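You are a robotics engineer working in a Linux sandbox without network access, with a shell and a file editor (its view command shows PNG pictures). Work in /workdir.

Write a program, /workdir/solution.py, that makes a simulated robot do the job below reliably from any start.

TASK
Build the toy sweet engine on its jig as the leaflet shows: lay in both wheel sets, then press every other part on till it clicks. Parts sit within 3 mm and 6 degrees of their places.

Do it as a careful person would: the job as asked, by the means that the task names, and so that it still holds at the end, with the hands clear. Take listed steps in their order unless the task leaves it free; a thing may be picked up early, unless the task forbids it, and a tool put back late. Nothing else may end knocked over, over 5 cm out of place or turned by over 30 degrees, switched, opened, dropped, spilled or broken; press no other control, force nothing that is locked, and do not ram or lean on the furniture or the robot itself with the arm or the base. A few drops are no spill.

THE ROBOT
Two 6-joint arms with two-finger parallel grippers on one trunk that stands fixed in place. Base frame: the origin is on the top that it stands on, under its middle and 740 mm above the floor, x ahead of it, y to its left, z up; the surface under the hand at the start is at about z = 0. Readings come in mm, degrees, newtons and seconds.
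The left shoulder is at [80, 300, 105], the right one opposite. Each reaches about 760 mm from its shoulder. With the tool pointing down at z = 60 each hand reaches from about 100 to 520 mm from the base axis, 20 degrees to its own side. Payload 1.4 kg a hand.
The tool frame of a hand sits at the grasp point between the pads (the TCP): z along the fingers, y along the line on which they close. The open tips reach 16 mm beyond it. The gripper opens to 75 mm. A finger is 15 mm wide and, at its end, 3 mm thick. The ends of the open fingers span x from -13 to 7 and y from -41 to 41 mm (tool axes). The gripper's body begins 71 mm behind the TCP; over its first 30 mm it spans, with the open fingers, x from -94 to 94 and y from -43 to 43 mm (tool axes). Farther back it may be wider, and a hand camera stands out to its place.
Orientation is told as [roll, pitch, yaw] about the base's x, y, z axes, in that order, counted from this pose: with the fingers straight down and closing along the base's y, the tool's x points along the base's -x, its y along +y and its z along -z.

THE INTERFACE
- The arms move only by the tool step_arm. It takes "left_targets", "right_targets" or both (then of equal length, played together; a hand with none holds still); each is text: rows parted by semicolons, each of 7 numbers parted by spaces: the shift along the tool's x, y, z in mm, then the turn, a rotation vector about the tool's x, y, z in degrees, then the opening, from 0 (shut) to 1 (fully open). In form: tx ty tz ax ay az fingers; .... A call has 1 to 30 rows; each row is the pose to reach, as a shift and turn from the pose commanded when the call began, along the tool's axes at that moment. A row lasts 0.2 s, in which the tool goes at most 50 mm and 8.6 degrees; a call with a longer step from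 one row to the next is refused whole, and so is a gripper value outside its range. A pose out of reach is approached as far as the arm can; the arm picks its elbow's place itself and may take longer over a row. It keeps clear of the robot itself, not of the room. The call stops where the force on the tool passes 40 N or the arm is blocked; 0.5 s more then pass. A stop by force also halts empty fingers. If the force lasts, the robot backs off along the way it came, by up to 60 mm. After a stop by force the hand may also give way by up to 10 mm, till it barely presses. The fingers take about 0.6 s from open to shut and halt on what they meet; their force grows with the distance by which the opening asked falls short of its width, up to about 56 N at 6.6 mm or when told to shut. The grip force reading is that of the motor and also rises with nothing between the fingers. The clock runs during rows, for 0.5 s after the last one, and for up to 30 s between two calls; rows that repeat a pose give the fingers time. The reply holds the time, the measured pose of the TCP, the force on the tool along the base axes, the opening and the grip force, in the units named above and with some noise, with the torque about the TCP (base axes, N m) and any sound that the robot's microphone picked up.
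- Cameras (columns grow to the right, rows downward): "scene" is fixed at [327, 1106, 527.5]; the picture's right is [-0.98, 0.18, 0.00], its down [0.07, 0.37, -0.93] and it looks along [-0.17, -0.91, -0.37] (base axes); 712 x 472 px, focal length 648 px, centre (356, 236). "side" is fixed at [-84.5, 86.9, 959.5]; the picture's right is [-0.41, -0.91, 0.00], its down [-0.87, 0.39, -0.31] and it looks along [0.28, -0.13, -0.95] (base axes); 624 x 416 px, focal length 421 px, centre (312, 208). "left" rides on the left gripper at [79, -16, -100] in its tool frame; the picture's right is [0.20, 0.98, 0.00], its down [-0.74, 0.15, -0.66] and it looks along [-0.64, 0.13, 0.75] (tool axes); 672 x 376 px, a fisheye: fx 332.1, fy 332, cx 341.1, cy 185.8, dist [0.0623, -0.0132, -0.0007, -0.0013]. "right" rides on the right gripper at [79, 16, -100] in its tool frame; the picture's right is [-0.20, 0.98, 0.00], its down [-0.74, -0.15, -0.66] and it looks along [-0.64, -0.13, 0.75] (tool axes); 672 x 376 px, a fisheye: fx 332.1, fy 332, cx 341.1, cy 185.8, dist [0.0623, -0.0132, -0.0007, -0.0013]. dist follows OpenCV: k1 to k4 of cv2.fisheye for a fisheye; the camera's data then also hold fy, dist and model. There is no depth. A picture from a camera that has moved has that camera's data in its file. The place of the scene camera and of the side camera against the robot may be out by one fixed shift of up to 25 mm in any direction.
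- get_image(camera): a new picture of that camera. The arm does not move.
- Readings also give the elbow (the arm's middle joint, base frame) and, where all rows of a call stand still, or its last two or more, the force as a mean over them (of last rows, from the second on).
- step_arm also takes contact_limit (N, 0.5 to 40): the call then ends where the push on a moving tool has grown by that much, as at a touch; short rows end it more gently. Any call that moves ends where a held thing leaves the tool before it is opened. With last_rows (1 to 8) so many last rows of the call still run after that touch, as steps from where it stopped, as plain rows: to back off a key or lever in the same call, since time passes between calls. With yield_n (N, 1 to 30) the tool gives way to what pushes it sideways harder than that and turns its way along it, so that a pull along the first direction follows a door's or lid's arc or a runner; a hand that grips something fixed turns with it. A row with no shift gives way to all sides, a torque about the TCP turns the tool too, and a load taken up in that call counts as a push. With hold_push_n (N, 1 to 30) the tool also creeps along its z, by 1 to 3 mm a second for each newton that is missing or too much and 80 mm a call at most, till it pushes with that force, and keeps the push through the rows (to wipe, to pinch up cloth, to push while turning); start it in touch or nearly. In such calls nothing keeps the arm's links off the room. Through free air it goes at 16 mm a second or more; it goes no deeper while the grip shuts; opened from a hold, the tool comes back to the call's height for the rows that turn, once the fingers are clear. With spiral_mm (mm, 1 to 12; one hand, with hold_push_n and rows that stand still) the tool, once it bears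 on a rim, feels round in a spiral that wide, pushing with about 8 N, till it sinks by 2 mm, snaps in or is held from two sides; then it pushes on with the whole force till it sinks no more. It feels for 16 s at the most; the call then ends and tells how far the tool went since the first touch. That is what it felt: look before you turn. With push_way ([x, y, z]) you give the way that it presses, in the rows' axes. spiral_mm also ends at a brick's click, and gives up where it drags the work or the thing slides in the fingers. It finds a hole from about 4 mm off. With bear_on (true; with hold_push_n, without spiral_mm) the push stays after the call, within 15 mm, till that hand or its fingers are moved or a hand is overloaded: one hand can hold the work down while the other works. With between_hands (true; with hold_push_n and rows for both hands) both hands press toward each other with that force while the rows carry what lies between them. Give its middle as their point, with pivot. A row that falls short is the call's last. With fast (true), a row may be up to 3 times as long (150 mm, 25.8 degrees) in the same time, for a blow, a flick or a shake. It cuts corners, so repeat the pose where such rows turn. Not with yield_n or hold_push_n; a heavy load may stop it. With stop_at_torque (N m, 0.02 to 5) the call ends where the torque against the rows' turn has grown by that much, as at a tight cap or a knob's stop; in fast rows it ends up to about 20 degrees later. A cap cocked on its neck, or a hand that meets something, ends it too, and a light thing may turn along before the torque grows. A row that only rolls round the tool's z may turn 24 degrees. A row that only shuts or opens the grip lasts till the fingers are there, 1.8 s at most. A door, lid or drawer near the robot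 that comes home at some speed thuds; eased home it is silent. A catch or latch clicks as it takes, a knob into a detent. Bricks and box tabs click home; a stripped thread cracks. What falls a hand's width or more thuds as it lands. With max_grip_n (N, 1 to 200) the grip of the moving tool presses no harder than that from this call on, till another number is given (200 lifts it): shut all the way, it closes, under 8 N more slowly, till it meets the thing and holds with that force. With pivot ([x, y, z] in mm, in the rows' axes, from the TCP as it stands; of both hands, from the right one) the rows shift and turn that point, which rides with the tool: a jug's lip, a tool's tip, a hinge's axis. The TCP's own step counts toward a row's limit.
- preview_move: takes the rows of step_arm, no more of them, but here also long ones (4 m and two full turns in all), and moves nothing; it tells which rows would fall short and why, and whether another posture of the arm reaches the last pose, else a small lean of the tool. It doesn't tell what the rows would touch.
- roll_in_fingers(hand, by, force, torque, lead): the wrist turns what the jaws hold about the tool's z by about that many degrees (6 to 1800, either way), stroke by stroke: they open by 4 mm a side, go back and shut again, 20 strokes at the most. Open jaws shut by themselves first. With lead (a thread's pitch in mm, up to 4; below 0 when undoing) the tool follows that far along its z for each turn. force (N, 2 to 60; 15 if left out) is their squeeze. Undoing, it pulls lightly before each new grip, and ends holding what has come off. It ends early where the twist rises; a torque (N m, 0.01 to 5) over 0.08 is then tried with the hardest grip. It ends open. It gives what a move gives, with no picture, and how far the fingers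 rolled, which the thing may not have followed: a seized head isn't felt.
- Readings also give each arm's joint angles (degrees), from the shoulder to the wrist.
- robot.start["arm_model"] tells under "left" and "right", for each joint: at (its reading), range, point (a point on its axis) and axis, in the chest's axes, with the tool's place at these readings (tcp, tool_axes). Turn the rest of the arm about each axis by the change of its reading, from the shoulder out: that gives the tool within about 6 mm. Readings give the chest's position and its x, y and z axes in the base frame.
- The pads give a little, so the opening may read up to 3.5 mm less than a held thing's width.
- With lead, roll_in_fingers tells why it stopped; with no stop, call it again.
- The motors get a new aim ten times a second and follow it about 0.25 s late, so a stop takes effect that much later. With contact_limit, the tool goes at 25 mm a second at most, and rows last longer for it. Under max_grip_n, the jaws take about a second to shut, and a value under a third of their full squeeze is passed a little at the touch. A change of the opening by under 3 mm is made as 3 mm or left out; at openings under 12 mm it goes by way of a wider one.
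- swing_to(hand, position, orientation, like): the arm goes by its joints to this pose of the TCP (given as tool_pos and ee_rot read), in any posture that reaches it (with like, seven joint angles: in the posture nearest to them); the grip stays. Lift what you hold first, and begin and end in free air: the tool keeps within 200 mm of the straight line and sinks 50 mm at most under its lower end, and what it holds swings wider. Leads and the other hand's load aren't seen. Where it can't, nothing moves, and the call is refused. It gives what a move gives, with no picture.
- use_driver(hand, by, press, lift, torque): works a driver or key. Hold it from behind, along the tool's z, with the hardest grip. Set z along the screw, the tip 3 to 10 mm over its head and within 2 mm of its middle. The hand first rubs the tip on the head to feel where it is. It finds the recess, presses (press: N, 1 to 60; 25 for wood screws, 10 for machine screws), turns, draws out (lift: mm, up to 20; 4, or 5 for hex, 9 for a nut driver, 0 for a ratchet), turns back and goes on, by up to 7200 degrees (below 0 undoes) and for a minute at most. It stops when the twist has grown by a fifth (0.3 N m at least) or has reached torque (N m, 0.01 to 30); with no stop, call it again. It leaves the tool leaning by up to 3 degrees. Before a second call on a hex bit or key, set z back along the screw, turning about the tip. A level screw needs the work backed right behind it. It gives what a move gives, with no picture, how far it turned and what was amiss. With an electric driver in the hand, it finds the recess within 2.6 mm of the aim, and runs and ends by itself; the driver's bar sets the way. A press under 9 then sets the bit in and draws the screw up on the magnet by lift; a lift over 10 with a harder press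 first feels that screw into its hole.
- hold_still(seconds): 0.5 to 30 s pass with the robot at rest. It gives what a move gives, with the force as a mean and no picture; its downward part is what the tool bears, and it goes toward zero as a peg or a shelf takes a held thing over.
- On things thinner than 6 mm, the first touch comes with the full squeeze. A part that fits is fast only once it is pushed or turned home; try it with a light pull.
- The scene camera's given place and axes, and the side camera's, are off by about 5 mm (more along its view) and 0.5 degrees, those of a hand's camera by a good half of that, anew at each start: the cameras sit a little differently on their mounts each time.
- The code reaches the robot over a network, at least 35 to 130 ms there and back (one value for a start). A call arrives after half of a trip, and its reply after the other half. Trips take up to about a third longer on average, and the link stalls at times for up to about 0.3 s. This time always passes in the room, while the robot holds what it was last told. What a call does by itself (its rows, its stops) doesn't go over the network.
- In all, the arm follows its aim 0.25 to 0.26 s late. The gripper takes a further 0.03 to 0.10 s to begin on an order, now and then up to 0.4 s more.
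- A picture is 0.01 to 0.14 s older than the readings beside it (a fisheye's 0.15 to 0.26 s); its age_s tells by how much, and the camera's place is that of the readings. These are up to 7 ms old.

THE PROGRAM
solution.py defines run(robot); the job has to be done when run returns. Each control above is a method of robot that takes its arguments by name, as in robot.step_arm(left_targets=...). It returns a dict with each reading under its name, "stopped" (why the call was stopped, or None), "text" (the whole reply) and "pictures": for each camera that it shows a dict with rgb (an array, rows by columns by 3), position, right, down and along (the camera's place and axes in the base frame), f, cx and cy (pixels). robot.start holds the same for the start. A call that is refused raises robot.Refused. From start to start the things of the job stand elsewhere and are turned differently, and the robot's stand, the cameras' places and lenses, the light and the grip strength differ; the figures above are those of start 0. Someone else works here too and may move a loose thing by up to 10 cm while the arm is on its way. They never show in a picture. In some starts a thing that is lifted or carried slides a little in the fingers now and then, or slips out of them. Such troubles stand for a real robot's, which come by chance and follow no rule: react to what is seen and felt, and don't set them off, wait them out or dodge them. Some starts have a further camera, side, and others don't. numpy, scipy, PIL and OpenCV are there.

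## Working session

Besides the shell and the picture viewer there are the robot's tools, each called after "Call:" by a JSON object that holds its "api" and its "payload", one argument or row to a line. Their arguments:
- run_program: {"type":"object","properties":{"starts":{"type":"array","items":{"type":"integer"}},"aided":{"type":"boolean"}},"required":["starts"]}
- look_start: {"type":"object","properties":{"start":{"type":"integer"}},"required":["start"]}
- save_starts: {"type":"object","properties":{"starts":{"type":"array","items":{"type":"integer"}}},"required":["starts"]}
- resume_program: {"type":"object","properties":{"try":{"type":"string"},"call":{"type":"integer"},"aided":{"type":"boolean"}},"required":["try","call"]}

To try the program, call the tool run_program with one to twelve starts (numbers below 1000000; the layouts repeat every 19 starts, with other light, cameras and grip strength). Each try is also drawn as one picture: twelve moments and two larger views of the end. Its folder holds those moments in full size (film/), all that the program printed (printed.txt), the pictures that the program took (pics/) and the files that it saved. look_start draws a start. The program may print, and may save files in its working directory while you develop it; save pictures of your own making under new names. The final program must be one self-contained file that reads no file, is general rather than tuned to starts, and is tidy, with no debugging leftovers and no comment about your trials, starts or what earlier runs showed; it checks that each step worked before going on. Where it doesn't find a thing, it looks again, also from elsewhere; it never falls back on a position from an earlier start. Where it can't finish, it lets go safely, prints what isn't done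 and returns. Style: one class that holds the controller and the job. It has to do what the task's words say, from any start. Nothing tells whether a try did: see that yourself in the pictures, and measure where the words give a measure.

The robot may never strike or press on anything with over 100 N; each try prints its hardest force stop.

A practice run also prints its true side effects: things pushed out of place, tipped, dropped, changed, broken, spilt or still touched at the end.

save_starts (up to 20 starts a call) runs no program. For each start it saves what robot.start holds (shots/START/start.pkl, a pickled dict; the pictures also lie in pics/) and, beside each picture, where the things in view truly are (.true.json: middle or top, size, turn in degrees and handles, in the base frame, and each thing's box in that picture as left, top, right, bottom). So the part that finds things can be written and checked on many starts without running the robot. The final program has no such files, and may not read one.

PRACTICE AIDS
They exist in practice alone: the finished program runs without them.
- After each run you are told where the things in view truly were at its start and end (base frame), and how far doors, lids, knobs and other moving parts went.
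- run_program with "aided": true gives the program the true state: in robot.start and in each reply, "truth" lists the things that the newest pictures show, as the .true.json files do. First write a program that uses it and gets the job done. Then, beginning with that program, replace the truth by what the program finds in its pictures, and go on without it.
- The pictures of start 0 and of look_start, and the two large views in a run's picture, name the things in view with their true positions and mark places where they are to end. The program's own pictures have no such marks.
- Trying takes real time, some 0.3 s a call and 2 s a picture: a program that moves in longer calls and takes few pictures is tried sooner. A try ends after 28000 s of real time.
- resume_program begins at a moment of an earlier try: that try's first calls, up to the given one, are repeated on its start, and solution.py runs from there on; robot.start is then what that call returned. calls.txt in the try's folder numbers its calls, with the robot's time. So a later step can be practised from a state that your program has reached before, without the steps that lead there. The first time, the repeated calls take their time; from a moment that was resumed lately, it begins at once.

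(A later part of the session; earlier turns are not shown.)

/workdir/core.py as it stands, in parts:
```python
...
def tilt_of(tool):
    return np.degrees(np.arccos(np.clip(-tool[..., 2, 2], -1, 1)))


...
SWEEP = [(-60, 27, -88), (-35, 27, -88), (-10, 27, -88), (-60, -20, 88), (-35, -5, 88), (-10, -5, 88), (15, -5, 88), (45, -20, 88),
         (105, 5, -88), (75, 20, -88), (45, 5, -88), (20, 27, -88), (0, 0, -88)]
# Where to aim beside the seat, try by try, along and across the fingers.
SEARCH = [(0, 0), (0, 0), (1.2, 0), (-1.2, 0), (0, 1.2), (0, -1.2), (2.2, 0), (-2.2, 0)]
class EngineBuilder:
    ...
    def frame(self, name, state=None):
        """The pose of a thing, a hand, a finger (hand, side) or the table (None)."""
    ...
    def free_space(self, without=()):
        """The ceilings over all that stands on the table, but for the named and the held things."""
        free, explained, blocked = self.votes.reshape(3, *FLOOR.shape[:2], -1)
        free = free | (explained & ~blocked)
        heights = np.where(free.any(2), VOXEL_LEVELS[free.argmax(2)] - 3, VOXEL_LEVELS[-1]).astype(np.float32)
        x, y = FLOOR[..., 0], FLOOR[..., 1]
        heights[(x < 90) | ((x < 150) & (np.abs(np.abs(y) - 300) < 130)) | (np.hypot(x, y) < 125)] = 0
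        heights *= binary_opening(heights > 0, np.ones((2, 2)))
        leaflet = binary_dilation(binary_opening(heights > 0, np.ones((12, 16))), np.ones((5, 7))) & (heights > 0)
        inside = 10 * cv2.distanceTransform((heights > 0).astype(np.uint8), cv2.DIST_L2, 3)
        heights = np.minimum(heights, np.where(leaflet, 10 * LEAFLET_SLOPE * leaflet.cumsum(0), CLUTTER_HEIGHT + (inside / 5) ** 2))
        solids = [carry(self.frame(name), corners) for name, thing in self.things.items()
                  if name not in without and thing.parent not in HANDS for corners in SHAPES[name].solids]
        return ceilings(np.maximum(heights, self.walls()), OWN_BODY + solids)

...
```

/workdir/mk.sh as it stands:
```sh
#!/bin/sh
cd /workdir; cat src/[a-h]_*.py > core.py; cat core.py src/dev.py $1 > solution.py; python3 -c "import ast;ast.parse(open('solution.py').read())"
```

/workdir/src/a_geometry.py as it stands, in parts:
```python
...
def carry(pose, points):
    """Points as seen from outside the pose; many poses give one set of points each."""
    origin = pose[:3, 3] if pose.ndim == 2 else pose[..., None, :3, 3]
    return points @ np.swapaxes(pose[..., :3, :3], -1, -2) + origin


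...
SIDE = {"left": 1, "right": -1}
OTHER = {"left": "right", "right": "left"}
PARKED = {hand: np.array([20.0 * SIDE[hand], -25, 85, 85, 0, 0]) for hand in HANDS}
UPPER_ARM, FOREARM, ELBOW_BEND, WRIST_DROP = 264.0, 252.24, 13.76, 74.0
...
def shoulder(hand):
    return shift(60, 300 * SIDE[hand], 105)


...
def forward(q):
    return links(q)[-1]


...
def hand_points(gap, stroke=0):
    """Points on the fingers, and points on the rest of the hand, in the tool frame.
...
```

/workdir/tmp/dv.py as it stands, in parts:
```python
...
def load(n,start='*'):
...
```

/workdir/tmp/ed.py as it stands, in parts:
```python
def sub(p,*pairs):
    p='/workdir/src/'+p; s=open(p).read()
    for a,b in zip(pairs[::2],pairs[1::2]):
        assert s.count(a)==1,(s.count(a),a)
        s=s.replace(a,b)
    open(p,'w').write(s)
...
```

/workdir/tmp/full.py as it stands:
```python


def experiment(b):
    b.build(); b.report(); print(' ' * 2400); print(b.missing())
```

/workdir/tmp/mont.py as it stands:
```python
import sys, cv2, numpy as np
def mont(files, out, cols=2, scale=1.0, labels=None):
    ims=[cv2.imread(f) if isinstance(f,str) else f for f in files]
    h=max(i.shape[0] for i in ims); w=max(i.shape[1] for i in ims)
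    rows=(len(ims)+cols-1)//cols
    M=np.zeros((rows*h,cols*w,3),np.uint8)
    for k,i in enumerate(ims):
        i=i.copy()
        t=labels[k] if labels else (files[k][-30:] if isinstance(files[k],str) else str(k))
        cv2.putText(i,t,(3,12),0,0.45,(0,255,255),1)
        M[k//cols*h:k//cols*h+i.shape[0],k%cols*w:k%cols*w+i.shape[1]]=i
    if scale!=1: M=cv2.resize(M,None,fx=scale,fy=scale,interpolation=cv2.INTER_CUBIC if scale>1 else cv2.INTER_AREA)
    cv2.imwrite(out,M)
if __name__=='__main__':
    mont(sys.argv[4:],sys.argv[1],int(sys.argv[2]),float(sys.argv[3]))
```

```bash
cd /workdir && cat src/dev.py tmp/dv.py tmp/sv.py tmp/dry.py tmp/why.py; ls runs | tail -30; df -h . | tail -1
```

```text
# ================================================================ development harness
import pickle, time, zlib, traceback
np.set_printoptions(suppress=True, linewidth=220, precision=2)
TRUE = {'engine deck': 'deck', 'cab roof': 'roof', 'engine cab': 'cab', 'coal bunker': 'bunker', 'sweet-filled boiler': 'boiler',
        'engine chimney': 'chimney', 'steam dome': 'dome', 'wheel set': 'wheels', 'engine chassis': 'chassis'}


class Tap:
    def __init__(s, robot):
        s.stops = []
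        s.robot, s.start, s.Refused, s.n, s.pics, s.log, s.truth, s.last = robot, robot.start, robot.Refused, 0, 0, [], [], None

    def __getattr__(s, name):
        def call(**k):
            r = getattr(s.robot, name)(**k); s.n += 1
            if name == 'get_image':
                s.pics += 1; s.truth = r.get('truth', []); s.picture = r['pictures'][k['camera']]
            else:
                s.log.append((s.n, name, k, {a: b for a, b in r.items() if a not in ('pictures', 'truth')}))
                if name != 'preview_move': s.last = r
                odd = {a: b for a, b in r.items() if b and not a.startswith(('left_', 'right_', 'chest', 'time_s', 'text', 'pictures', 'truth', 'taken', 'stopped in', 'stops so')) and 'joints allow' not in a}
                if odd and name != 'preview_move': print('   #%d' % s.n, odd)
                if r.get('stopped'): s.stops.append('#%d %s' % (s.n, str(r['stopped'])[:40]))
                if name == 'preview_move' and 'fall short' in r['text']: print('   #%d preview:' % s.n, r['text'][:160].replace('\n', ' '))
            return r
        return call


class Dev(EngineBuilder):
    quiet = seating = False

    def __init__(s, robot):
        s.looks, s.moves, s.t0, s.notes = [], [], time.time(), []
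        tap = Tap(robot)
        if len(robot.start.get('pictures') or {}) < 3:
            tap.last = robot.start; tap.start = pickle.load(open('/workdir/shots/0/start.pkl', 'rb'))
        super().__init__(tap)

    def snap(s):
        return copy.deepcopy(dict(state=s.state, covariance=s.covariance, things=s.things, arms=s.arms))

    def look(s, hand, wanted=(), around=None, fingers=False):
        before = s.snap(); t = time.process_time()
        v = super().look(hand, wanted, around, fingers)
        after = s.snap(); del after['covariance']; w, V = np.linalg.eigh(before['covariance']); before['covariance'] = np.linalg.qr((V * np.sqrt(w.clip(0))).T)[1].astype(np.float32)[np.triu_indices(len(w))]
        s.looks.append(dict(n=s.robot.n, hand=hand, wanted=list(wanted), around=around, fingers=fingers, picture={k: x for k, x in s.robot.picture.items() if k != 'rgb'}, truth=s.robot.truth, before=before, after=after))
        if not s.quiet:
            print('  look %d #%d %s %.1fs' % (len(s.looks) - 1, s.robot.n, hand[0], time.process_time() - t),
                  ' '.join('%s:%.2f%s' % (n[:5], f.presence, '' if f.shown > .55 else '(%.1f)' % f.shown) for n, f in v.fits.items()),
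                  '| new', [n for n in s.things if n not in before['things'] or not np.allclose(before['things'][n].anchor, s.things[n].anchor)])
        return v

    def send(s, hand, aims, **k):
        a = s.arms[hand]; b = (a.q.copy(), a.aim.copy(), a.friction.copy())
        r = super().send(hand, aims, **k)
        s.moves.append((s.robot.n, hand, b, np.array(aims), __import__('sys')._getframe(1).f_code.co_name, k, a.q.copy(), a.aim.copy(), a.force))
        return r

    def off(s, name, tag=''):
        k = PARTS[name]; seat = s.frame(k.base) @ k.seat; T = s.frame(name)
        e = min((untwist(inv(seat @ y) @ T) for y in symmetries(k, np.eye(4))), key=lambda e: norm(e[3:])); h = s.things[name].parent
        print('   #%d %s %s off' % (s.robot.n, name, tag), e, *(('F', s.robot.last[h + '_force'], 'gap', s.arms[h].gap, 'aim-q', s.arms[h].aim - s.arms[h].q) if h in HANDS and s.robot.last else ()))
        return e

    def true(s, name):
        for t in s.robot.truth:
            if t['name'] in TRUE and TRUE[t['name']] in (name.split()[-1], 'chassis' * s.seating): print('      TRUE', t['name'], t['centre'], t['yaw'], t['tilt'])

    def settle(s, hand, target, weights, tolerance, tries=6):
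        n = s.robot.n; e0 = untwist(inv(shift(*target()[:3, 3])) @ target() @ inv(s.tool(hand)) @ shift(*target()[:3, 3]))
        r = super().settle(hand, target, weights, tolerance, tries); print('   settle', e0, '->', untwist(inv(shift(*target()[:3, 3])) @ target() @ inv(s.tool(hand)) @ shift(*target()[:3, 3])), 'in', r) if r else 0; return r

    def plan(s, name, *a, **k):
        t = time.process_time(); m = super().plan(name, *a, **k)
        print('  PLAN', name, 'face', s.things[name].face, '%.1fs' % (time.process_time() - t), m and (m.hand, 'w', m.hold.width, 'tilt %.0f' % tilt_of(m.hold.pose), 'pick tilt %.0f' % tilt_of(s.frame(name) @ m.hold.pose), 'to face', m.face, m.pose[:3, 3].round(), 'cost %.1f' % m.cost))
        return m

    def press(s, hand, force, depth):
        n = s.held(hand)[0]; super().press(hand, force, depth); s.off(n, 'pressed %d' % force)

    def sink(s, hand, depth):
        n = s.held(hand)[0]
        if s.seating: s.off(n, 'READY')
        super().sink(hand, depth)

    def seat(s, move):
        s.seating = True; s.current = move; s.checkpoint('seat ' + move.name)
        try: super().seat(move); s.off(move.name, 'SEATED'); s.true(move.name)
        finally: s.seating = False

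    def take(s, move):
        s.seating = False; super().take(move)
        print('   #%d in hand' % s.robot.n, untwist(s.in_hand(move) @ move.hold.pose), 'gap', s.arms[move.hand].gap, s.robot.last[move.hand + '_gripper_force'])

    def put(s, move, careful=True):
        super().put(move, careful); print('   #%d put' % s.robot.n, careful, 'face', s.things[move.name].face, s.middle(move.name)); s.true(move.name)

    def advance(s, name):
        s.checkpoint('advance ' + name); super().advance(name)

    def let_go(s, move):
        s.notes.append('#%d %s: %s' % (s.robot.n, move.name, __import__('sys').exc_info()[1])); print('   MISHAP', s.notes[-1]); s.true(move.name); super().let_go(move)

    def track(s, view):
        for t in s.robot.truth:
            if t['name'] == 'engine chassis' and t['tilt'] > 3 and not any('TILT' in n for n in s.notes): s.notes.append('#%d TILT' % s.robot.n)
        return super().track(view)

    def allow_slide(s, view, name):
        c = s.covariance[s.block[name], s.block[name]][0, 0]; super().allow_slide(view, name)
        if s.covariance[s.block[name], s.block[name]][0, 0] > c + 1: print('   #%d SLIDE' % s.robot.n, name)

    def report(s):
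        for n, t in s.things.items():
            T = s.frame(n); print('   %-13s on %-8s face %d merit %.2f doubts %d' % (n, t.parent, t.face, t.merit, t.doubts), carry(T, SHAPES[n].centre).round(1), 'yaw %.1f' % np.degrees(np.arctan2(T[1, 0], T[0, 0])))
        for h in HANDS: print('   ', h, {k: v.round(2).tolist() for k, v in vars(s.errors(h)).items() if k != 'wander'}, '\n      fric', s.arms[h].friction.T.round(2).tolist(), 'stic', s.arms[h].stiction)

    def begin(s):
        super().begin(); s.report()

    def find(s, name):
        s.notes.append('#%d find %s' % (s.robot.n, name)); print('   FIND', name); super().find(name)

    def make_room(s, name):
        s.notes.append('#%d room %s' % (s.robot.n, name)); print('   ROOM', name); return super().make_room(name)

    def checkpoint(s, tag):
        d = s.snap(); d['votes'] = np.packbits(s.votes); d['extra'] = {k: v for k, v in vars(s).items() if k in ('clicks', 'current', 'table_seen')}
        pickle.dump(d, open('cp_%d.pkl' % s.robot.n, 'wb')); print('== checkpoint', tag, 'call', s.robot.n, 'real %.0fs' % (time.time() - s.t0))

    def restore(s, path):
        s.robot.n = int(path.split('_')[-1][:-4])
        d = pickle.load(open(path, 'rb')); s.votes = np.unpackbits(d.pop('votes'))[:s.votes.size].reshape(s.votes.shape).astype(bool); vars(s).update(d.pop('extra')); vars(s).update(d)

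    def dump(s):
        pickle.dump(dict(looks=s.looks, moves=s.moves, calls=s.robot.log, votes=np.packbits(s.votes)), open('log.pkl', 'wb'))
        print('calls', s.robot.n, 'pictures', s.robot.pics, 'real %.0fs cpu %.0fs' % (time.time() - s.t0, time.process_time()))


def run(robot):
    b = Dev(robot)
    try:
        experiment(b)
    except Exception:
        traceback.print_exc(file=__import__('sys').stdout)
    b.dump(); print('NOTES', b.notes[:14], b.robot.stops[:6])
import sys; sys.path[:0]=['/workdir','/workdir/tmp']
import pickle,glob,copy,time
import core
from core import *
from mont import mont
np.set_printoptions(suppress=True,linewidth=220,precision=2)
class Pic(dict):
    def __missing__(s,k):
        if k=='rgb': return cv2.imread(s['file'])[:,:,::-1].copy()
        raise KeyError(k)
def folder(n,start='*'): return glob.glob('/workdir/runs/%03d_start%s'%(n,start))[0]
def load(n,start='*'):
    d=folder(n,start); G=pickle.load(open(d+'/log.pkl','rb'))
    files=sorted(glob.glob(d+'/pics/*.png'),key=lambda f:int(f.split('/')[-1].split('_')[0]))[-len(G['looks']):]
    for L,f in zip(G['looks'],files):
        assert L['hand'] in f
        if 'rgb' not in L['picture']:
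            L['picture']=Pic(L['picture'],file=f); k=len(L['before']['state']); R=np.zeros((k,k)); R[np.triu_indices(k)]=L['before']['covariance']
            L['before']['covariance']=L['after']['covariance']=R.T@R
    G['at']={L['n']:L for L in G['looks']}
    return G
class Fake:
    Refused=ValueError
    def __init__(s): s.start=pickle.load(open('/workdir/shots/0/start.pkl','rb')); s.picture=None
    def get_image(s,camera): return {'pictures':{camera:s.picture}}
def builder(snap=None):
    b=EngineBuilder(Fake())
    if snap: vars(b).update(copy.deepcopy(snap))
    return b
def redo(L,b=None,wanted=None):
    if b is None: b=builder(L['before'])
    b.robot.picture=L['picture']
    return b,b.look(L['hand'],L['wanted'] if wanted is None else wanted,L['around'],L['fingers'])
def overlay(L,b=None,Z=2,gamma=.7,crop=None):
    b=b or builder(L['after']); V=prepare(L['picture'],None)
    im=cv2.resize((255*(L['picture']['rgb'][:,:,::-1]/255.)**gamma).astype(np.uint8),None,fx=Z,fy=Z,interpolation=cv2.INTER_CUBIC)
    for t in b.things.values(): t.doubts=0
    it=b.scenery(L['hand'])
    for k in range(len(it)-1):
        e=outline(V,it[k],it[:k]+it[k+1:])
        for (u,v),p in zip(project(V.lens,carry(it[k][1],e.points)),e.plain): cv2.circle(im,(int((u+.5)*Z*4-2),int((v+.5)*Z*4-2)),2,(0,255,0) if p else (255,0,255),-1,cv2.LINE_AA,2)
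    if crop: im=im[int(crop[1]*Z):int(crop[3]*Z),int(crop[0]*Z):int(crop[2]*Z)]
    return np.ascontiguousarray(im)
def show(n,start,idx,cols=3,Z=1,**k):
    G=load(n,start); mont([overlay(G['at'][i],Z=Z,**k) for i in idx],'/workdir/tmp/a.png',cols,1,[str(i) for i in idx])
def heightmap(b,f='/workdir/tmp/b.png'):
    H=b.free_space()[2]; im=cv2.applyColorMap((np.sqrt(H.clip(0,280)/280)*255).astype(np.uint8),cv2.COLORMAP_JET); im[H<0]=255
    cv2.imwrite(f,cv2.resize(np.ascontiguousarray(im[::-1,::-1]),None,fx=1.6,fy=1.6,interpolation=cv2.INTER_NEAREST))
def edges(L,name,b=None,Z=6,half=50):
    b=b or builder(L['after']); V=prepare(L['picture'],None); V.hand=L['hand']
    for t in b.things.values(): t.doubts=0
    f=b.fit(V,[name])[name]; m=SHAPES[name]; e=outline(V,(m,f.pose),b.scenery(V.hand,[name]))
    px=project(V.lens,carry(f.pose,e.points)); off,sure=find_edges(V,e,px,2)
    c=project(V.lens,carry(f.pose,m.centre)); half=max(18,1.2*m.radius*332/norm(carry(f.pose,m.centre))); Z=240/half
    M=np.array([[Z,0,240-Z*c[0]],[0,Z,240-Z*c[1]]]); im=cv2.warpAffine((255*(L['picture']['rgb'][:,:,::-1]/255.)**.7).astype(np.uint8),M,(480,480),flags=cv2.INTER_CUBIC)
    for p,a,o,s,pl in zip(px,e.across,off,sure,e.plain):
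        A=M[:,:2]@p+M[:,2]; B=A+Z*o*a
        cv2.line(im,tuple(A.astype(int)),tuple(B.astype(int)),(0,int(255*s),int(255*(1-s))),1); cv2.circle(im,tuple(A.astype(int)),1,(255,255,0) if pl else (255,255,255),-1)
    cv2.putText(im,'%s ov %.2f found %.2f shown %.2f merit %.2f'%(name,f.presence,f.found,f.shown,f.merit),(3,470),0,.5,(255,255,255),1)
    return im
def cp(n,start='*',call=None):
    f=sorted(glob.glob(folder(n,start)+'/cp_%s.pkl'%(call or '*')),key=lambda f:int(f.split('_')[-1][:-4]))[0]
    d=pickle.load(open(f,'rb')); b=builder(); b.votes=np.unpackbits(d.pop('votes'))[:b.votes.size].reshape(b.votes.shape).astype(bool); b.table_seen=d.pop('extra').get('table_seen',b.votes[0,::len(VOXEL_LEVELS)].reshape(FLOOR.shape[:2])); vars(b).update(d); return b
def dry(b,verbose=True):
    tot=[]
    for n,k in PARTS.items():
        if n not in b.things: print('  MISSING',n); b.place(n,k.base,k.seat,SEATED); continue
        s=''
        for hop in range(7):
            t=time.time(); m=b.plan(n)
            if m is None: s+=' NONE'; break
            s+=' | %s w%d pick%.0f c%.1f'%(m.hand[0],m.hold.width,tilt_of(b.frame(n)@m.hold.pose)*np.sign(-(b.frame(n)@m.hold.pose)[2,0]),m.cost)
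            T=m.pose@m.hold.pose; s+=' %s%.0f'%('SEAT' if m.face is None else 'f%d(%d,%d)'%(m.face,*m.pose[:2,3]),tilt_of(T)*np.sign(-T[2,0]))
            if m.face is None: break
            P=m.pose; R=P@inv(setting_down(k,k.faces[m.face],m.hold).pose); b.place(n,None,R@k.faces[m.face],NUDGED,m.face)
        tot.append(hop+1); b.place(n,k.base,k.seat,SEATED)
        if verbose or 'NONE' in s or hop>2: print('  %-12s'%n,s)
    return tot
def plot(series,xl,yl,title='',W=520,H=380):
    im=np.full((H,W,3),255,np.uint8); f=lambda x,y:(int((x-xl[0])/(xl[1]-xl[0])*W),int(H-(y-yl[0])/(yl[1]-yl[0])*H))
    for x in np.arange(np.ceil(xl[0]/xl[2])*xl[2],xl[1],xl[2]): cv2.line(im,f(x,yl[0]),f(x,yl[1]),(220,)*3); cv2.putText(im,'%g'%round(x,3),(f(x,0)[0],H-3),0,.35,(0,0,0))
    for y in np.arange(np.ceil(yl[0]/yl[2])*yl[2],yl[1],yl[2]): cv2.line(im,f(xl[0],y),f(xl[1],y),(220,)*3); cv2.putText(im,'%g'%round(y,3),(2,f(0,y)[1]),0,.35,(0,0,0))
    for (X,Y),c in zip(series,[(200,0,0),(0,0,220),(0,150,0),(0,150,200),(150,0,150),(0,0,0)]):
        for x,y in zip(X,Y): cv2.circle(im,f(x,y),2,c,-1)
    cv2.putText(im,title,(40,14),0,.5,(0,0,0)); cv2.rectangle(im,(0,0),(W-1,H-1),(0,0,0)); return im
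def labelim(V):
    t=np.vstack([TINTS*1.4,[[255,0,255]]*4]).clip(0,255).astype(np.uint8); t[BLACK]=0; t[GREY]=(120,140,160)
    return np.ascontiguousarray(t[V.labels][:,:,::-1])
# replays the survey + jig inspection of a run with the current code
from dv import *
import io,contextlib
TR={'engine deck': 'deck', 'cab roof': 'roof', 'engine cab': 'cab', 'coal bunker': 'bunker', 'sweet-filled boiler': 'boiler','engine chimney': 'chimney', 'steam dome': 'dome', 'wheel set': 'wheels', 'engine chassis': 'chassis'}
def replay(n,st,verbose=False):
    G=load(n,st); end=min(int(f.split('_')[-1][:-4]) for f in glob.glob(folder(n,st)+'/cp_*.pkl'))
    f=Fake(); f.start=pickle.load(open('/workdir/shots/%d/start.pkl'%st,'rb')) if st<19 else f.start; b=EngineBuilder(f) if st<19 else builder(G['looks'][0]['before']); sweeps=[]; truth={}
    for L in G['looks']:
        if L['n']>end: break
        h=L['hand']; a=L['before']['arms'][h]; t=b.arms[h].table; b.note_joints(h,a.q); b.arms[h]=copy.deepcopy(a); b.arms[h].table=t
        t=time.time(); old=set(b.things)
        w=sorted([name for name in KINDS if name not in b.things or b.things[name].parent is None],key=lambda n:n in b.things) if len(L['wanted'])>3 else None
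        _,v=redo(L,b,w)
        if not L['fingers']: b.carve(v)
        if w: sweeps.append((v,copy.copy(b.arms[h])))
        W=b.walls()[31]; ys=FLOOR[31,:,1][W==0]
        if verbose: print(L['n'],h[0],'az %.0f'%a.q[0],'%.1fs'%(time.time()-t),' '.join('%s:%.2f'%(n[:5],f.presence) for n,f in v.fits.items()),set(b.things)-old or '','walls',ys.min(),ys.max())
        for t in L['truth']:
            if t['name'] in TR: truth[(TR[t['name']],round(t['centre'][0]/20),round(t['centre'][1]/20))]=np.array(t['centre'])
    b.map_table(sweeps)
    err={n:min((b.middle(n)-c for k,c in truth.items() if k[0]==n.split()[-1]),key=norm)[:2] for n in b.things if n!='jig'}
    m=np.median(list(err.values()),0)
    W=b.walls()[31]; ys=FLOOR[31,:,1][W==0]
    print(st,'missing',set(KINDS)-set(b.things),'shift',m,'worst %.1f'%max(norm(e-m) for e in err.values()),'walls',ys.min(),ys.max(),'off',[b.errors(h).offset.round(1).tolist() for h in HANDS])
    return b
def one(a):
    o=io.StringIO()
    with contextlib.redirect_stdout(o): replay(*a)
    return o.getvalue()
if __name__=='__main__':
    from multiprocessing import Pool
    print(''.join(Pool(2).map(one,[(int(sys.argv[1]),s,len(sys.argv)>3) for s in eval(sys.argv[2])])))
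from dv import *
import io,contextlib
def first(st):
    for d in sorted(glob.glob('/workdir/runs/*_start%d'%st))[::-1]:
        n=int(d.split('/')[-1][:3]); c=[int(f.split('_')[-1][:-4]) for f in glob.glob(d+'/cp_*.pkl')]
        if n>15 and c and min(c)<100: return cp(n,st)
def one(st):
    o=io.StringIO()
    with contextlib.redirect_stdout(o):
        b=first(st)
        if b: print(st,dry(b,False))
    return o.getvalue()
if __name__=='__main__':
    from multiprocessing import Pool
    print(''.join(Pool(2).map(one,eval(sys.argv[1]) if sys.argv[1:] else range(19))))
from dv import *
def why(b,name):
    kind,thing=PARTS[name],b.things[name]; space=b.free_space([name]); start=b.frame(name); print(name,thing.face,b.middle(name).round())
    for hand in HANDS:
        line={}
        for hold in holds_of(kind):
            rest=setting_down(kind,kind.faces[thing.face],hold)
            if not rest or rest.lean: continue
            T=(start@hold.pose)[None]; q=b.joints_for(hand,T); f,body=hand_points(hold.gap,hold.gap-hold.width)
            k=np.minimum(q-JOINT_LOW,JOINT_HIGH-q)[0]
            c='%d'%(k.argmin()+1) if k.min()<4 else 'F' if crowding(space,T,f,FINGER_MARGINS)[0]>99 else 'B' if crowding(space,T,body,BODY_MARGINS)[0]>99 else 'W' if crowding(space,shoulder(hand)@links(q)[1],WRIST,BODY_MARGINS)[0]>99 else 'o'
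            line.setdefault((hold.width,hold.rank,round(np.degrees(np.arctan2(T[0,1,1],T[0,0,1])))),[]).append((tilt_of(T[0])*np.sign(-T[0,2,0]),c))
        for k,v in line.items(): print('  ',hand[0],k,round(min(v)[0]),''.join(c for _,c in sorted(v)))
if __name__=='__main__':
    for st,call,name in ((1,553,'cab'),(13,152,'deck'),(11,144,'rear wheels')):
        b=cp(18,st,call); why(b,name); heightmap(b,'/workdir/tmp/h%d.png'%st)
    b=cp(17,7); why(b,'chimney'); heightmap(b,'/workdir/tmp/h7.png')
    mont([cv2.resize(cv2.imread('/workdir/tmp/h%d.png'%s),None,fx=.6,fy=.6) for s in (1,13,11,7)],'/workdir/tmp/a.png',2,1)
017_start0
017_start1
017_start10
017_start12
017_start13
017_start14
017_start2
017_start3
017_start5
017_start6
017_start7
017_start8
018_start0
018_start1
018_start11
018_start12
018_start13
018_start14
018_start15
018_start16
018_start17
018_start18
018_start2
018_start7
019_start11
019_start13
019_start16
019_start17
019_start18
019_start9
/dev/vda        252G  3.7G   78G   5% /
```

```bash
cd /workdir && cat > tmp/x.py <<'E'
from dv import *
pts=np.vstack(hand_points(75))
for q in [PARKED['left'],np.array([20,-25,75,85,0,0.]),np.array([20,-28,80,85,0,0.]),np.array([20,-20,78,85,0,0.])]+[np.array([a,-12,97,84,r,f],float) for a,r,f in SWEEP]:
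    T=shoulder('left')@forward(q); P=carry(T,pts); print(q,T[:3,3].round(),'low %.0f'%P[:,2].min(),'rmax %.0f'%norm(P[:,:2]-(60,300),axis=1).max(),'tilt %.0f'%tilt_of(T))
L=pickle.load(open('tmp/layouts.pkl','rb'))
for st in L:
    print(st,[(np.round(t['centre']).tolist(),t['size'],t['yaw']) for t in (L[st].values() if isinstance(L[st],dict) else L[st]) if 'leaf' in t['name']])
E
PYTHONPATH=tmp python3 tmp/x.py
```

```text
Traceback (most recent call last):
  File "/workdir/tmp/x.py", line 1, in <module>
    from dv import *
  File "/workdir/tmp/dv.py", line 3, in <module>
    import core
  File "/workdir/core.py", line 13, in <module>
    import cv2
ModuleNotFoundError: No module named 'cv2'
```

```bash
cd /workdir && echo $PYTHONPATH; python3 tmp/x.py
```

```text
[ 20. -25.  85.  85.   0.   0.] [241. 366. 297.] low 280 rmax 234 tilt 35
[ 20. -25.  75.  85.   0.   0.] [245. 367. 347.] low 331 rmax 219 tilt 45
[ 20. -28.  80.  85.   0.   0.] [233. 363. 330.] low 314 rmax 211 tilt 43
[ 20. -20.  78.  85.   0.   0.] [262. 374. 315.] low 299 rmax 253 tilt 37
[-60. -12.  97.  84.  27. -88.] [ 81.  34. 246.] low 221 rmax 311 tilt 29
[-35. -12.  97.  84.  27. -88.] [192.  68. 246.] low 221 rmax 311 tilt 29
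[-10. -12.  97.  84.  27. -88.] [277. 145. 246.] low 221 rmax 311 tilt 29
[-60. -12.  97.  84. -20.  88.] [267. 138. 233.] low 208 rmax 306 tilt 23
[-35. -12.  97.  84.  -5.  88.] [296. 206. 213.] low 189 rmax 304 tilt 12
[-10. -12.  97.  84.  -5.  88.] [314. 314. 213.] low 189 rmax 304 tilt 12
[ 15. -12.  97.  84.  -5.  88.] [284. 420. 213.] low 189 rmax 304 tilt 12
[ 45. -12.  97.  84. -20.  88.] [163. 542. 233.] low 208 rmax 306 tilt 23
[105. -12.  97.  84.   5. -88.] [ 52. 554. 213.] low 189 rmax 304 tilt 12
[ 75. -12.  97.  84.  20. -88.] [218. 510. 233.] low 208 rmax 306 tilt 23
[ 45. -12.  97.  84.   5. -88.] [276. 434. 213.] low 189 rmax 304 tilt 12
[ 20. -12.  97.  84.  27. -88.] [326. 275. 246.] low 221 rmax 311 tilt 29
[  0. -12.  97.  84.   0. -88.] [308. 256. 208.] low 185 rmax 303 tilt 11
0 []
1 []
2 []
3 []
4 []
5 []
6 []
7 []
8 []
9 []
10 []
11 []
12 []
13 [([524.0, -228.0, 133.0], [420.0, 193.0, 265.0], -82.0)]
14 []
15 [([558.0, 53.0, 133.0], [420.0, 193.0, 265.0], -82.0)]
16 []
17 []
18 []
```

```bash
cd /workdir && cat tmp/ed.py && cd tmp && cat > p.py <<'E'
from ed import *
sub('e_belief','''        solids = [carry(self.frame(name), corners) for name, thing in self.things.items()
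''','''        heights = np.minimum(heights, np.where(np.hypot(x - 60, np.abs(y) - 300) < SWEPT_RADIUS, SWEPT_HEIGHT, np.inf))
        solids = [carry(self.frame(name), corners) for name, thing in self.things.items()
''')
sub('e_belief','''# Where to aim beside the seat''','''SWEPT_RADIUS, SWEPT_HEIGHT = 340, 160
# Where to aim beside the seat''')
sub('a_geometry','20.0 * SIDE[hand], -25','15.0 * SIDE[hand], -25')
E
python3 p.py; cd ..; ./mk.sh tmp/full.py; time OMP_NUM_THREADS=1 python3 tmp/dry.py
```

```text
def sub(p,*pairs):
    p='/workdir/src/'+p; s=open(p).read()
    for a,b in zip(pairs[::2],pairs[1::2]):
        assert s.count(a)==1,(s.count(a),a)
        s=s.replace(a,b)
    open(p,'w').write(s)
def cut(p,start,end,new):
    p='/workdir/src/'+p; s=open(p).read(); assert s.count(start)==1,(s.count(start),start)
    i=s.index(start); j=s.index(end,i+len(start)) if end else len(s)
    open(p,'w').write(s[:i]+new+s[j:])
0 [2, 1, 1, 3, 2, 2, 3, 2, 3]
1 [1, 1, 1, 3, 2, 3, 1, 3, 3]
2 [1, 1, 1, 3, 2, 3, 1, 2, 3]
3 [1, 1, 1, 2, 3, 3, 1, 3, 3]
  roof          | r w38 pick-0 c17.5 f2(130,-500)0 | r w38 pick40 c13.1 f1(123,-501)-46 | r w38 pick-40 c6.7 f0(130,-499)42 | r w38 pick0 c0.2 SEAT-0
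4 [1, 1, 1, 2, 2, 2, 4, 3, 2]
5 [1, 1, 1, 3, 2, 2, 1, 2, 2]
6 [1, 1, 1, 2, 3, 2, 1, 2, 2]
  chimney       NONE
7 [1, 1, 2, 2, 3, 2, 1, 1, 2]
8 [1, 1, 2, 2, 2, 2, 1, 2, 2]
10 [1, 1, 1, 2, 2, 2, 1, 2, 2]
11 [1, 1, 2, 2, 2, 3, 3, 2, 2]
12 [1, 1, 1, 3, 2, 3, 1, 2, 2]
  cab           NONE
13 [1, 1, 2, 2, 1, 3, 1, 2, 2]
14 [1, 1, 2, 3, 2, 2, 1, 2, 3]
15 [1, 1, 1, 2, 2, 2, 3, 2, 2]
  roof          NONE
16 [1, 1, 1, 2, 2, 3, 1, 2, 1]
17 [1, 1, 1, 2, 3, 3, 1, 2, 3]
18 [1, 1, 1, 2, 2, 3, 3, 2, 2]
Traceback (most recent call last):
  File "/workdir/tmp/p.py", line 2, in <module>
    sub('e_belief','''        solids = [carry(self.frame(name), corners) for name, thing in self.things.items()
    ~~~^^^^^^^^^^^^^^^^^^^^^^^^^^^^^^^^^^^^^^^^^^^^^^^^^^^^^^^^^^^^^^^^^^^^^^^^^^^^^^^^^^^^^^^^^^^^^^^^^^^^^^^^
  File "/workdir/tmp/ed.py", line 2, in sub
    p='/workdir/src/'+p; s=open(p).read()
                           ~~~~^^^
FileNotFoundError: [Errno 2] No such file or directory: '/workdir/src/e_belief'

real	1m51.127s
user	3m36.045s
sys	0m1.755s
```

```bash
cd /workdir && sed -i "s#p='/workdir/src/'+p;#p='/workdir/src/'+p.removesuffix('.py')+'.py';#" tmp/ed.py && cd tmp && python3 p.py && cd .. && ./mk.sh tmp/full.py && OMP_NUM_THREADS=1 python3 tmp/dry.py "[0,1]"
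```

```text
0 [2, 1, 1, 3, 2, 2, 3, 2, 3]
1 [1, 1, 1, 3, 2, 3, 1, 3, 3]
```

Call:
{"api": "run_program", "payload": {
  "starts": [0,1,2,3,5,6,8,10,12,14],
  "aided": true
}}

```text
start 0: the program ran to its end; ended at 855 s after 581 calls; force stops 0; side effects: none; picture: runs/020_start0/film.png
truly, at the start (base frame, mm): wheel set middle [170.0, 264.0, 14.0], turned -50.0 degrees; wheel set middle [294.0, 253.0, 14.0], turned -99.0 degrees; engine deck middle [365.0, -13.0, 8.0], turned -77.0 degrees; sweet-filled boiler middle [365.0, 306.0, 15.0], turned -95.0 degrees; engine cab middle [215.0, -221.0, 16.0], turned 148.0 degrees; cab roof middle [368.0, -257.0, 7.0], turned 53.0 degrees; coal bunker middle [182.0, -45.0, 11.0], turned -162.0 degrees; engine chimney middle [109.0, 126.0, 9.0], turned -109.0 degrees; steam dome middle [175.0, 195.0, 8.0], turned -46.0 degrees; hopper lid middle [356.0, 415.0, 15.0], turned -78.0 degrees; straw magazine middle [223.0, 346.0, 32.0], turned 12.0 degrees; spill pan middle [217.0, 422.0, 9.0], turned 12.0 degrees; filling nozzle middle [320.0, 525.0, 20.0], turned -78.0 degrees; filling nozzle middle [275.0, 516.0, 20.0], turned -78.0 degrees; filling nozzle middle [230.0, 506.0, 20.0], turned -78.0 degrees; engine chassis middle [234.0, 80.0, 24.0], turned -78.0 degrees
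truly, at the end (base frame, mm): wheel set middle [170.0, 264.0, 14.0], turned -50.0 degrees; wheel set middle [130.0, 17.0, 14.0], turned -45.0 degrees; engine deck middle [365.0, -13.0, 8.0], turned -77.0 degrees; sweet-filled boiler middle [406.0, 269.0, 15.0], turned -60.0 degrees; engine cab middle [215.0, -221.0, 16.0], turned 148.0 degrees; cab roof middle [368.0, -257.0, 7.0], turned 53.0 degrees; coal bunker middle [182.0, -45.0, 11.0], turned -162.0 degrees; engine chimney middle [333.0, 97.0, 9.0], turned -112.0 degrees; steam dome middle [329.0, 232.0, 7.0], turned 152.0 degrees; straw magazine middle [223.0, 346.0, 32.0], turned 12.0 degrees; spill pan middle [217.0, 422.0, 9.0], turned 12.0 degrees; filling nozzle middle [230.0, 506.0, 20.0], turned -78.0 degrees; filling nozzle middle [185.0, 496.0, 20.0], turned -78.0 degrees; hopper lid middle [356.0, 415.0, 15.0], turned -78.0 degrees; filling nozzle middle [275.0, 516.0, 20.0], turned -78.0 degrees; filling nozzle middle [140.0, 487.0, 20.0], turned -78.0 degrees
                                                                                                                                                                                                                                                                                                                                                                                                                                                                                                                                                                                                                                                                                                                                                                                                                                                                                                                                                                                                                                                                                                                                                                                                                                                                                                                                                                                                     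                                                                                                                                                                                                                                                                                                                                                                                                                                                                                                                                                                                            
['front wheels', 'rear wheels', 'deck', 'boiler', 'cab', 'bunker', 'roof', 'chimney', 'dome']
calls 581 pictures 155 real 824s cpu 136s
NOTES ['#93 front wheels: the way there is barred', '#104 room front wheels', '#143 dome: it is not where it was', '#145 room front wheels', '#178 dome: it lies otherwise than planned', '#180 room front wheels', '#223 room front wheels', '#266 room front wheels', '#313 room front wheels', '#360 room front wheels', '#405 room front wheels', '#452 room front wheels', '#499 room front wheels', '#525 dome: it lies otherwise than planned'] []

start 1: the program ran to its end; ended at 1529 s after 1102 calls; force stops 0; side effects: none; picture: runs/020_start1/film.png
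truly, at the start (base frame, mm): wheel set middle [122.0, 94.0, 14.0], turned -59.0 degrees; wheel set middle [376.0, 29.0, 14.0], turned -114.0 degrees; engine deck middle [383.0, -88.0, 8.0], turned -111.0 degrees; sweet-filled boiler middle [480.0, -247.0, 15.0], turned -145.0 degrees; engine cab middle [99.0, 18.0, 16.0], turned 70.0 degrees; cab roof middle [156.0, -66.0, 7.0], turned -144.0 degrees; coal bunker middle [278.0, -229.0, 11.0], turned 41.0 degrees; engine chimney middle [157.0, -159.0, 9.0], turned -125.0 degrees; steam dome middle [308.0, -155.0, 8.0], turned -1.0 degrees; hopper lid middle [396.0, 315.0, 15.0], turned -79.0 degrees; filling nozzle middle [362.0, 426.0, 20.0], turned -79.0 degrees; straw magazine middle [261.0, 249.0, 32.0], turned 11.0 degrees; filling nozzle middle [317.0, 417.0, 20.0], turned -79.0 degrees; spill pan middle [257.0, 324.0, 9.0], turned 11.0 degrees; filling nozzle middle [271.0, 409.0, 20.0], turned -79.0 degrees; nozzle drying block middle [271.0, 409.0, 12.0], turned 11.0 degrees
truly, at the end (base frame, mm): wheel set middle [259.0, 14.0, 21.0], turned -79.0 degrees; wheel set middle [273.0, -64.0, 21.0], turned -79.0 degrees; engine deck middle [266.0, -25.0, 36.0], turned -80.0 degrees; sweet-filled boiler middle [261.0, 6.0, 60.0], turned -80.0 degrees; engine cab middle [271.0, -49.0, 63.0], turned -80.0 degrees; cab roof middle [271.0, -49.0, 90.0], turned 100.0 degrees; coal bunker middle [276.0, -80.0, 51.0], turned -80.0 degrees; engine chimney middle [257.0, 27.0, 90.0], turned 152.0 degrees; steam dome middle [263.0, -5.0, 86.0], turned -72.0 degrees; filling nozzle middle [181.0, 392.0, 20.0], turned -79.0 degrees; filling nozzle middle [317.0, 417.0, 20.0], turned -79.0 degrees; spill pan middle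 [257.0, 324.0, 9.0], turned 11.0 degrees; nozzle drying block middle [271.0, 409.0, 12.0], turned 11.0 degrees; straw magazine middle [261.0, 249.0, 32.0], turned 11.0 degrees; hopper lid middle [396.0, 315.0, 15.0], turned -79.0 degrees; powder stirrer middle [326.0, 592.0, 12.0], turned -79.0 degrees
                                                                                                                                                                                                                                                                                                                                                                                                                                                                                                                                                                                                                                                                                                                                                                                                                                                                                                                                                                                                                                                                                                                                                                                                                                                                                                                                                                                                                                                                                                                                                                                                                                                                                                                                                                                                                                                                                                                                                                                                                                                                                                                                                                               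                                                                                                                                                                                    
[]
calls 1102 pictures 295 real 1592s cpu 179s
NOTES ['#308 find cab', '#545 cab: it does not go home', '#626 cab: it does not go home', '#849 roof: it lies otherwise than planned', '#910 chimney: the fingers missed it'] []

start 2: the program ran to its end; ended at 1315 s after 984 calls; force stops 0; side effects: none; picture: runs/020_start2/film.png
truly, at the start (base frame, mm): wheel set middle [159.0, 190.0, 14.0], turned -93.0 degrees; wheel set middle [285.0, 221.0, 14.0], turned -91.0 degrees; engine deck middle [389.0, -10.0, 8.0], turned -75.0 degrees; sweet-filled boiler middle [385.0, -175.0, 15.0], turned 121.0 degrees; engine cab middle [170.0, -148.0, 16.0], turned 80.0 degrees; cab roof middle [256.0, -206.0, 7.0], turned -111.0 degrees; coal bunker middle [397.0, 94.0, 11.0], turned -174.0 degrees; engine chimney middle [163.0, 97.0, 9.0], turned -116.0 degrees; steam dome middle [291.0, -149.0, 8.0], turned 0.0 degrees; hopper lid middle [414.0, 340.0, 15.0], turned -89.0 degrees; straw magazine middle [269.0, 298.0, 32.0], turned 1.0 degrees; spill pan middle [278.0, 373.0, 9.0], turned 1.0 degrees; filling nozzle middle [399.0, 454.0, 20.0], turned -89.0 degrees; filling nozzle middle [353.0, 454.0, 20.0], turned -89.0 degrees; filling nozzle middle [307.0, 453.0, 20.0], turned -89.0 degrees; nozzle drying block middle [307.0, 453.0, 12.0], turned 1.0 degrees
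truly, at the end (base frame, mm): wheel set middle [228.0, 67.0, 21.0], turned -89.0 degrees; wheel set middle [228.0, -13.0, 21.0], turned -89.0 degrees; engine deck middle [228.0, 27.0, 36.0], turned -89.0 degrees; sweet-filled boiler middle [227.0, 58.0, 60.0], turned -89.0 degrees; engine cab middle [228.0, 2.0, 63.0], turned -89.0 degrees; cab roof middle [228.0, 2.0, 90.0], turned -90.0 degrees; coal bunker middle [229.0, -29.0, 51.0], turned -89.0 degrees; engine chimney middle [227.0, 79.0, 90.0], turned 141.0 degrees; steam dome middle [227.0, 47.0, 86.0], turned -30.0 degrees; straw magazine middle [269.0, 298.0, 32.0], turned 1.0 degrees; filling nozzle middle [261.0, 453.0, 20.0], turned -89.0 degrees; filling nozzle middle [215.0, 452.0, 20.0], turned -89.0 degrees; spill pan middle [278.0, 373.0, 9.0], turned 1.0 degrees; filling nozzle middle [307.0, 453.0, 20.0], turned -89.0 degrees; filling nozzle middle [353.0, 454.0, 20.0], turned -89.0 degrees; nozzle drying block middle [307.0, 453.0, 12.0], turned 1.0 degrees
                                                                                                                                                                                                                                                                                                                                                                                                                                                                                                                                                                                                                                                                                                                                                                                                                                                                                                                                                                                                                                                                                                                                                                                                                                                                                                                                                                                                      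                                                                                                                                                                                                                                                                                                                                                                                                                                                                                                                                                                                                                                                                                                                                                                                                                                                                                                                                    
[]
calls 984 pictures 260 real 1442s cpu 175s
NOTES ['#301 cab: it lies otherwise than planned', '#394 cab: it does not go home', '#446 cab: it lies otherwise than planned', '#586 bunker: it does not go home', '#675 bunker: it does not go home'] []

start 3: the program ran to its end; ended at 932 s after 703 calls; force stops 0; side effects: none; picture: runs/020_start3/film.png
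truly, at the start (base frame, mm): wheel set middle [134.0, 138.0, 14.0], turned -122.0 degrees; wheel set middle [253.0, 185.0, 14.0], turned -113.0 degrees; engine deck middle [360.0, -50.0, 8.0], turned 64.0 degrees; sweet-filled boiler middle [321.0, -327.0, 15.0], turned 11.0 degrees; engine cab middle [269.0, -139.0, 16.0], turned 114.0 degrees; cab roof middle [182.0, -191.0, 7.0], turned 62.0 degrees; coal bunker middle [99.0, 37.0, 11.0], turned 167.0 degrees; engine chimney middle [215.0, -326.0, 9.0], turned 21.0 degrees; steam dome middle [388.0, 169.0, 8.0], turned -13.0 degrees; hopper lid middle [414.0, 336.0, 15.0], turned -87.0 degrees; straw magazine middle [272.0, 287.0, 32.0], turned 3.0 degrees; spill pan middle [278.0, 363.0, 9.0], turned 3.0 degrees; filling nozzle middle [394.0, 450.0, 20.0], turned -87.0 degrees; filling nozzle middle [349.0, 447.0, 20.0], turned -87.0 degrees; filling nozzle middle [303.0, 444.0, 20.0], turned -87.0 degrees; nozzle drying block middle [303.0, 444.0, 12.0], turned 3.0 degrees
truly, at the end (base frame, mm): wheel set middle [240.0, 55.0, 21.0], turned -87.0 degrees; wheel set middle [245.0, -25.0, 21.0], turned -88.0 degrees; engine deck middle [244.0, 15.0, 36.0], turned -86.0 degrees; sweet-filled boiler middle [242.0, 46.0, 60.0], turned -86.0 degrees; engine cab middle [245.0, -10.0, 63.0], turned -87.0 degrees; cab roof middle [245.0, -10.0, 90.0], turned 94.0 degrees; coal bunker middle [247.0, -41.0, 51.0], turned 92.0 degrees; engine chimney middle [240.0, 67.0, 90.0], turned 160.0 degrees; steam dome middle [242.0, 35.0, 86.0], turned 154.0 degrees; straw magazine middle [272.0, 287.0, 32.0], turned 3.0 degrees; spill pan middle [278.0, 363.0, 9.0], turned 3.0 degrees; nozzle drying block middle [303.0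, 444.0, 12.0], turned 3.0 degrees; hopper lid middle [414.0, 336.0, 15.0], turned -87.0 degrees; powder stirrer middle [380.0, 619.0, 12.0], turned -87.0 degrees; engine chassis middle [243.0, 22.0, 24.0], turned -87.0 degrees
9]] stic [0.25 0.15 0.15 0.11 0.15 0.2 ]
                                                                                                                                                                                                                                                                                                                                                                                                                                                                                                                                                                                                                                                                                                                                                                                                                                                                                                                                                                                                                                                                                                                                                                                                                                                                                                                                                                                                                                                                                                                                                                                                                                                                                                                                                                                                                                                                                                                                                                                                                                                                                                                                                                                                                   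                                                                                                                                                                                                                                                                             
[]
calls 703 pictures 199 real 1004s cpu 117s
NOTES [] []

start 5: the program ran to its end; ended at 1819 s after 1213 calls; force stops 0; side effects: none; picture: runs/020_start5/film.png
truly, at the start (base frame, mm): wheel set middle [139.0, 111.0, 14.0], turned -118.0 degrees; wheel set middle [218.0, 205.0, 14.0], turned -65.0 degrees; engine deck middle [417.0, -98.0, 8.0], turned 92.0 degrees; sweet-filled boiler middle [283.0, -83.0, 15.0], turned -17.0 degrees; engine cab middle [249.0, -253.0, 16.0], turned 16.0 degrees; cab roof middle [127.0, -169.0, 7.0], turned 139.0 degrees; coal bunker middle [376.0, 56.0, 11.0], turned 82.0 degrees; engine chimney middle [276.0, -141.0, 9.0], turned 60.0 degrees; steam dome middle [404.0, 211.0, 8.0], turned -127.0 degrees; hopper lid middle [430.0, 350.0, 15.0], turned -90.0 degrees; straw magazine middle [284.0, 311.0, 32.0], turned 0.0 degrees; spill pan middle [295.0, 386.0, 9.0], turned 0.0 degrees; filling nozzle middle [417.0, 465.0, 20.0], turned -90.0 degrees; filling nozzle middle [371.0, 465.0, 20.0], turned -90.0 degrees; filling nozzle middle [325.0, 465.0, 20.0], turned -90.0 degrees; nozzle drying block middle [325.0, 465.0, 12.0], turned 0.0 degrees
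truly, at the end (base frame, mm): wheel set middle [237.0, 81.0, 21.0], turned -90.0 degrees; wheel set middle [237.0, 2.0, 21.0], turned -90.0 degrees; engine deck middle [238.0, 41.0, 36.0], turned -90.0 degrees; sweet-filled boiler middle [238.0, 72.0, 60.0], turned -90.0 degrees; engine cab middle [238.0, 16.0, 63.0], turned 90.0 degrees; cab roof middle [127.0, -169.0, 7.0], turned 139.0 degrees; coal bunker middle [238.0, -15.0, 51.0], turned 89.0 degrees; engine chimney middle [399.0, -380.0, 9.0], turned -82.0 degrees; steam dome middle [404.0, 211.0, 8.0], turned -127.0 degrees; straw magazine middle [284.0, 311.0, 32.0], turned 0.0 degrees; filling nozzle middle [233.0, 466.0, 20.0], turned -90.0 degrees; filling nozzle middle [279.0, 466.0, 20.0], turned -90.0 degrees; spill pan middle [295.0, 386.0, 9.0], turned 0.0 degrees; filling nozzle middle [325.0, 465.0, 20.0], turned -90.0 degrees; nozzle drying block middle [325.0, 465.0, 12.0], turned 0.0 degrees; filling nozzle middle [371.0, 465.0, 20.0], turned -90.0 degrees
                                                                                                                                                                                                                                                                                                                                                                                                                                                                                                                                                                                                                                                                                                                                                                                                                                                                                                                                                                                                                                                                                                                                                                                                                                                                                                                                                                                                     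                                                                                                                                                                                                                                                                                                                                                                                                                                                                                                                                                                                                                                                                                                                                                               
['roof', 'chimney', 'dome']
calls 1213 pictures 313 real 1657s cpu 227s
NOTES ['#367 cab: it does not go home', '#389 cab: it lies otherwise than planned', '#524 bunker: it does not go home', '#593 roof: the way there is barred', '#603 room roof', '#657 room roof', '#712 room roof', '#767 room roof', '#823 room roof', '#877 room roof', '#937 room roof', '#991 room roof', '#1046 room roof', '#1099 room roof'] []

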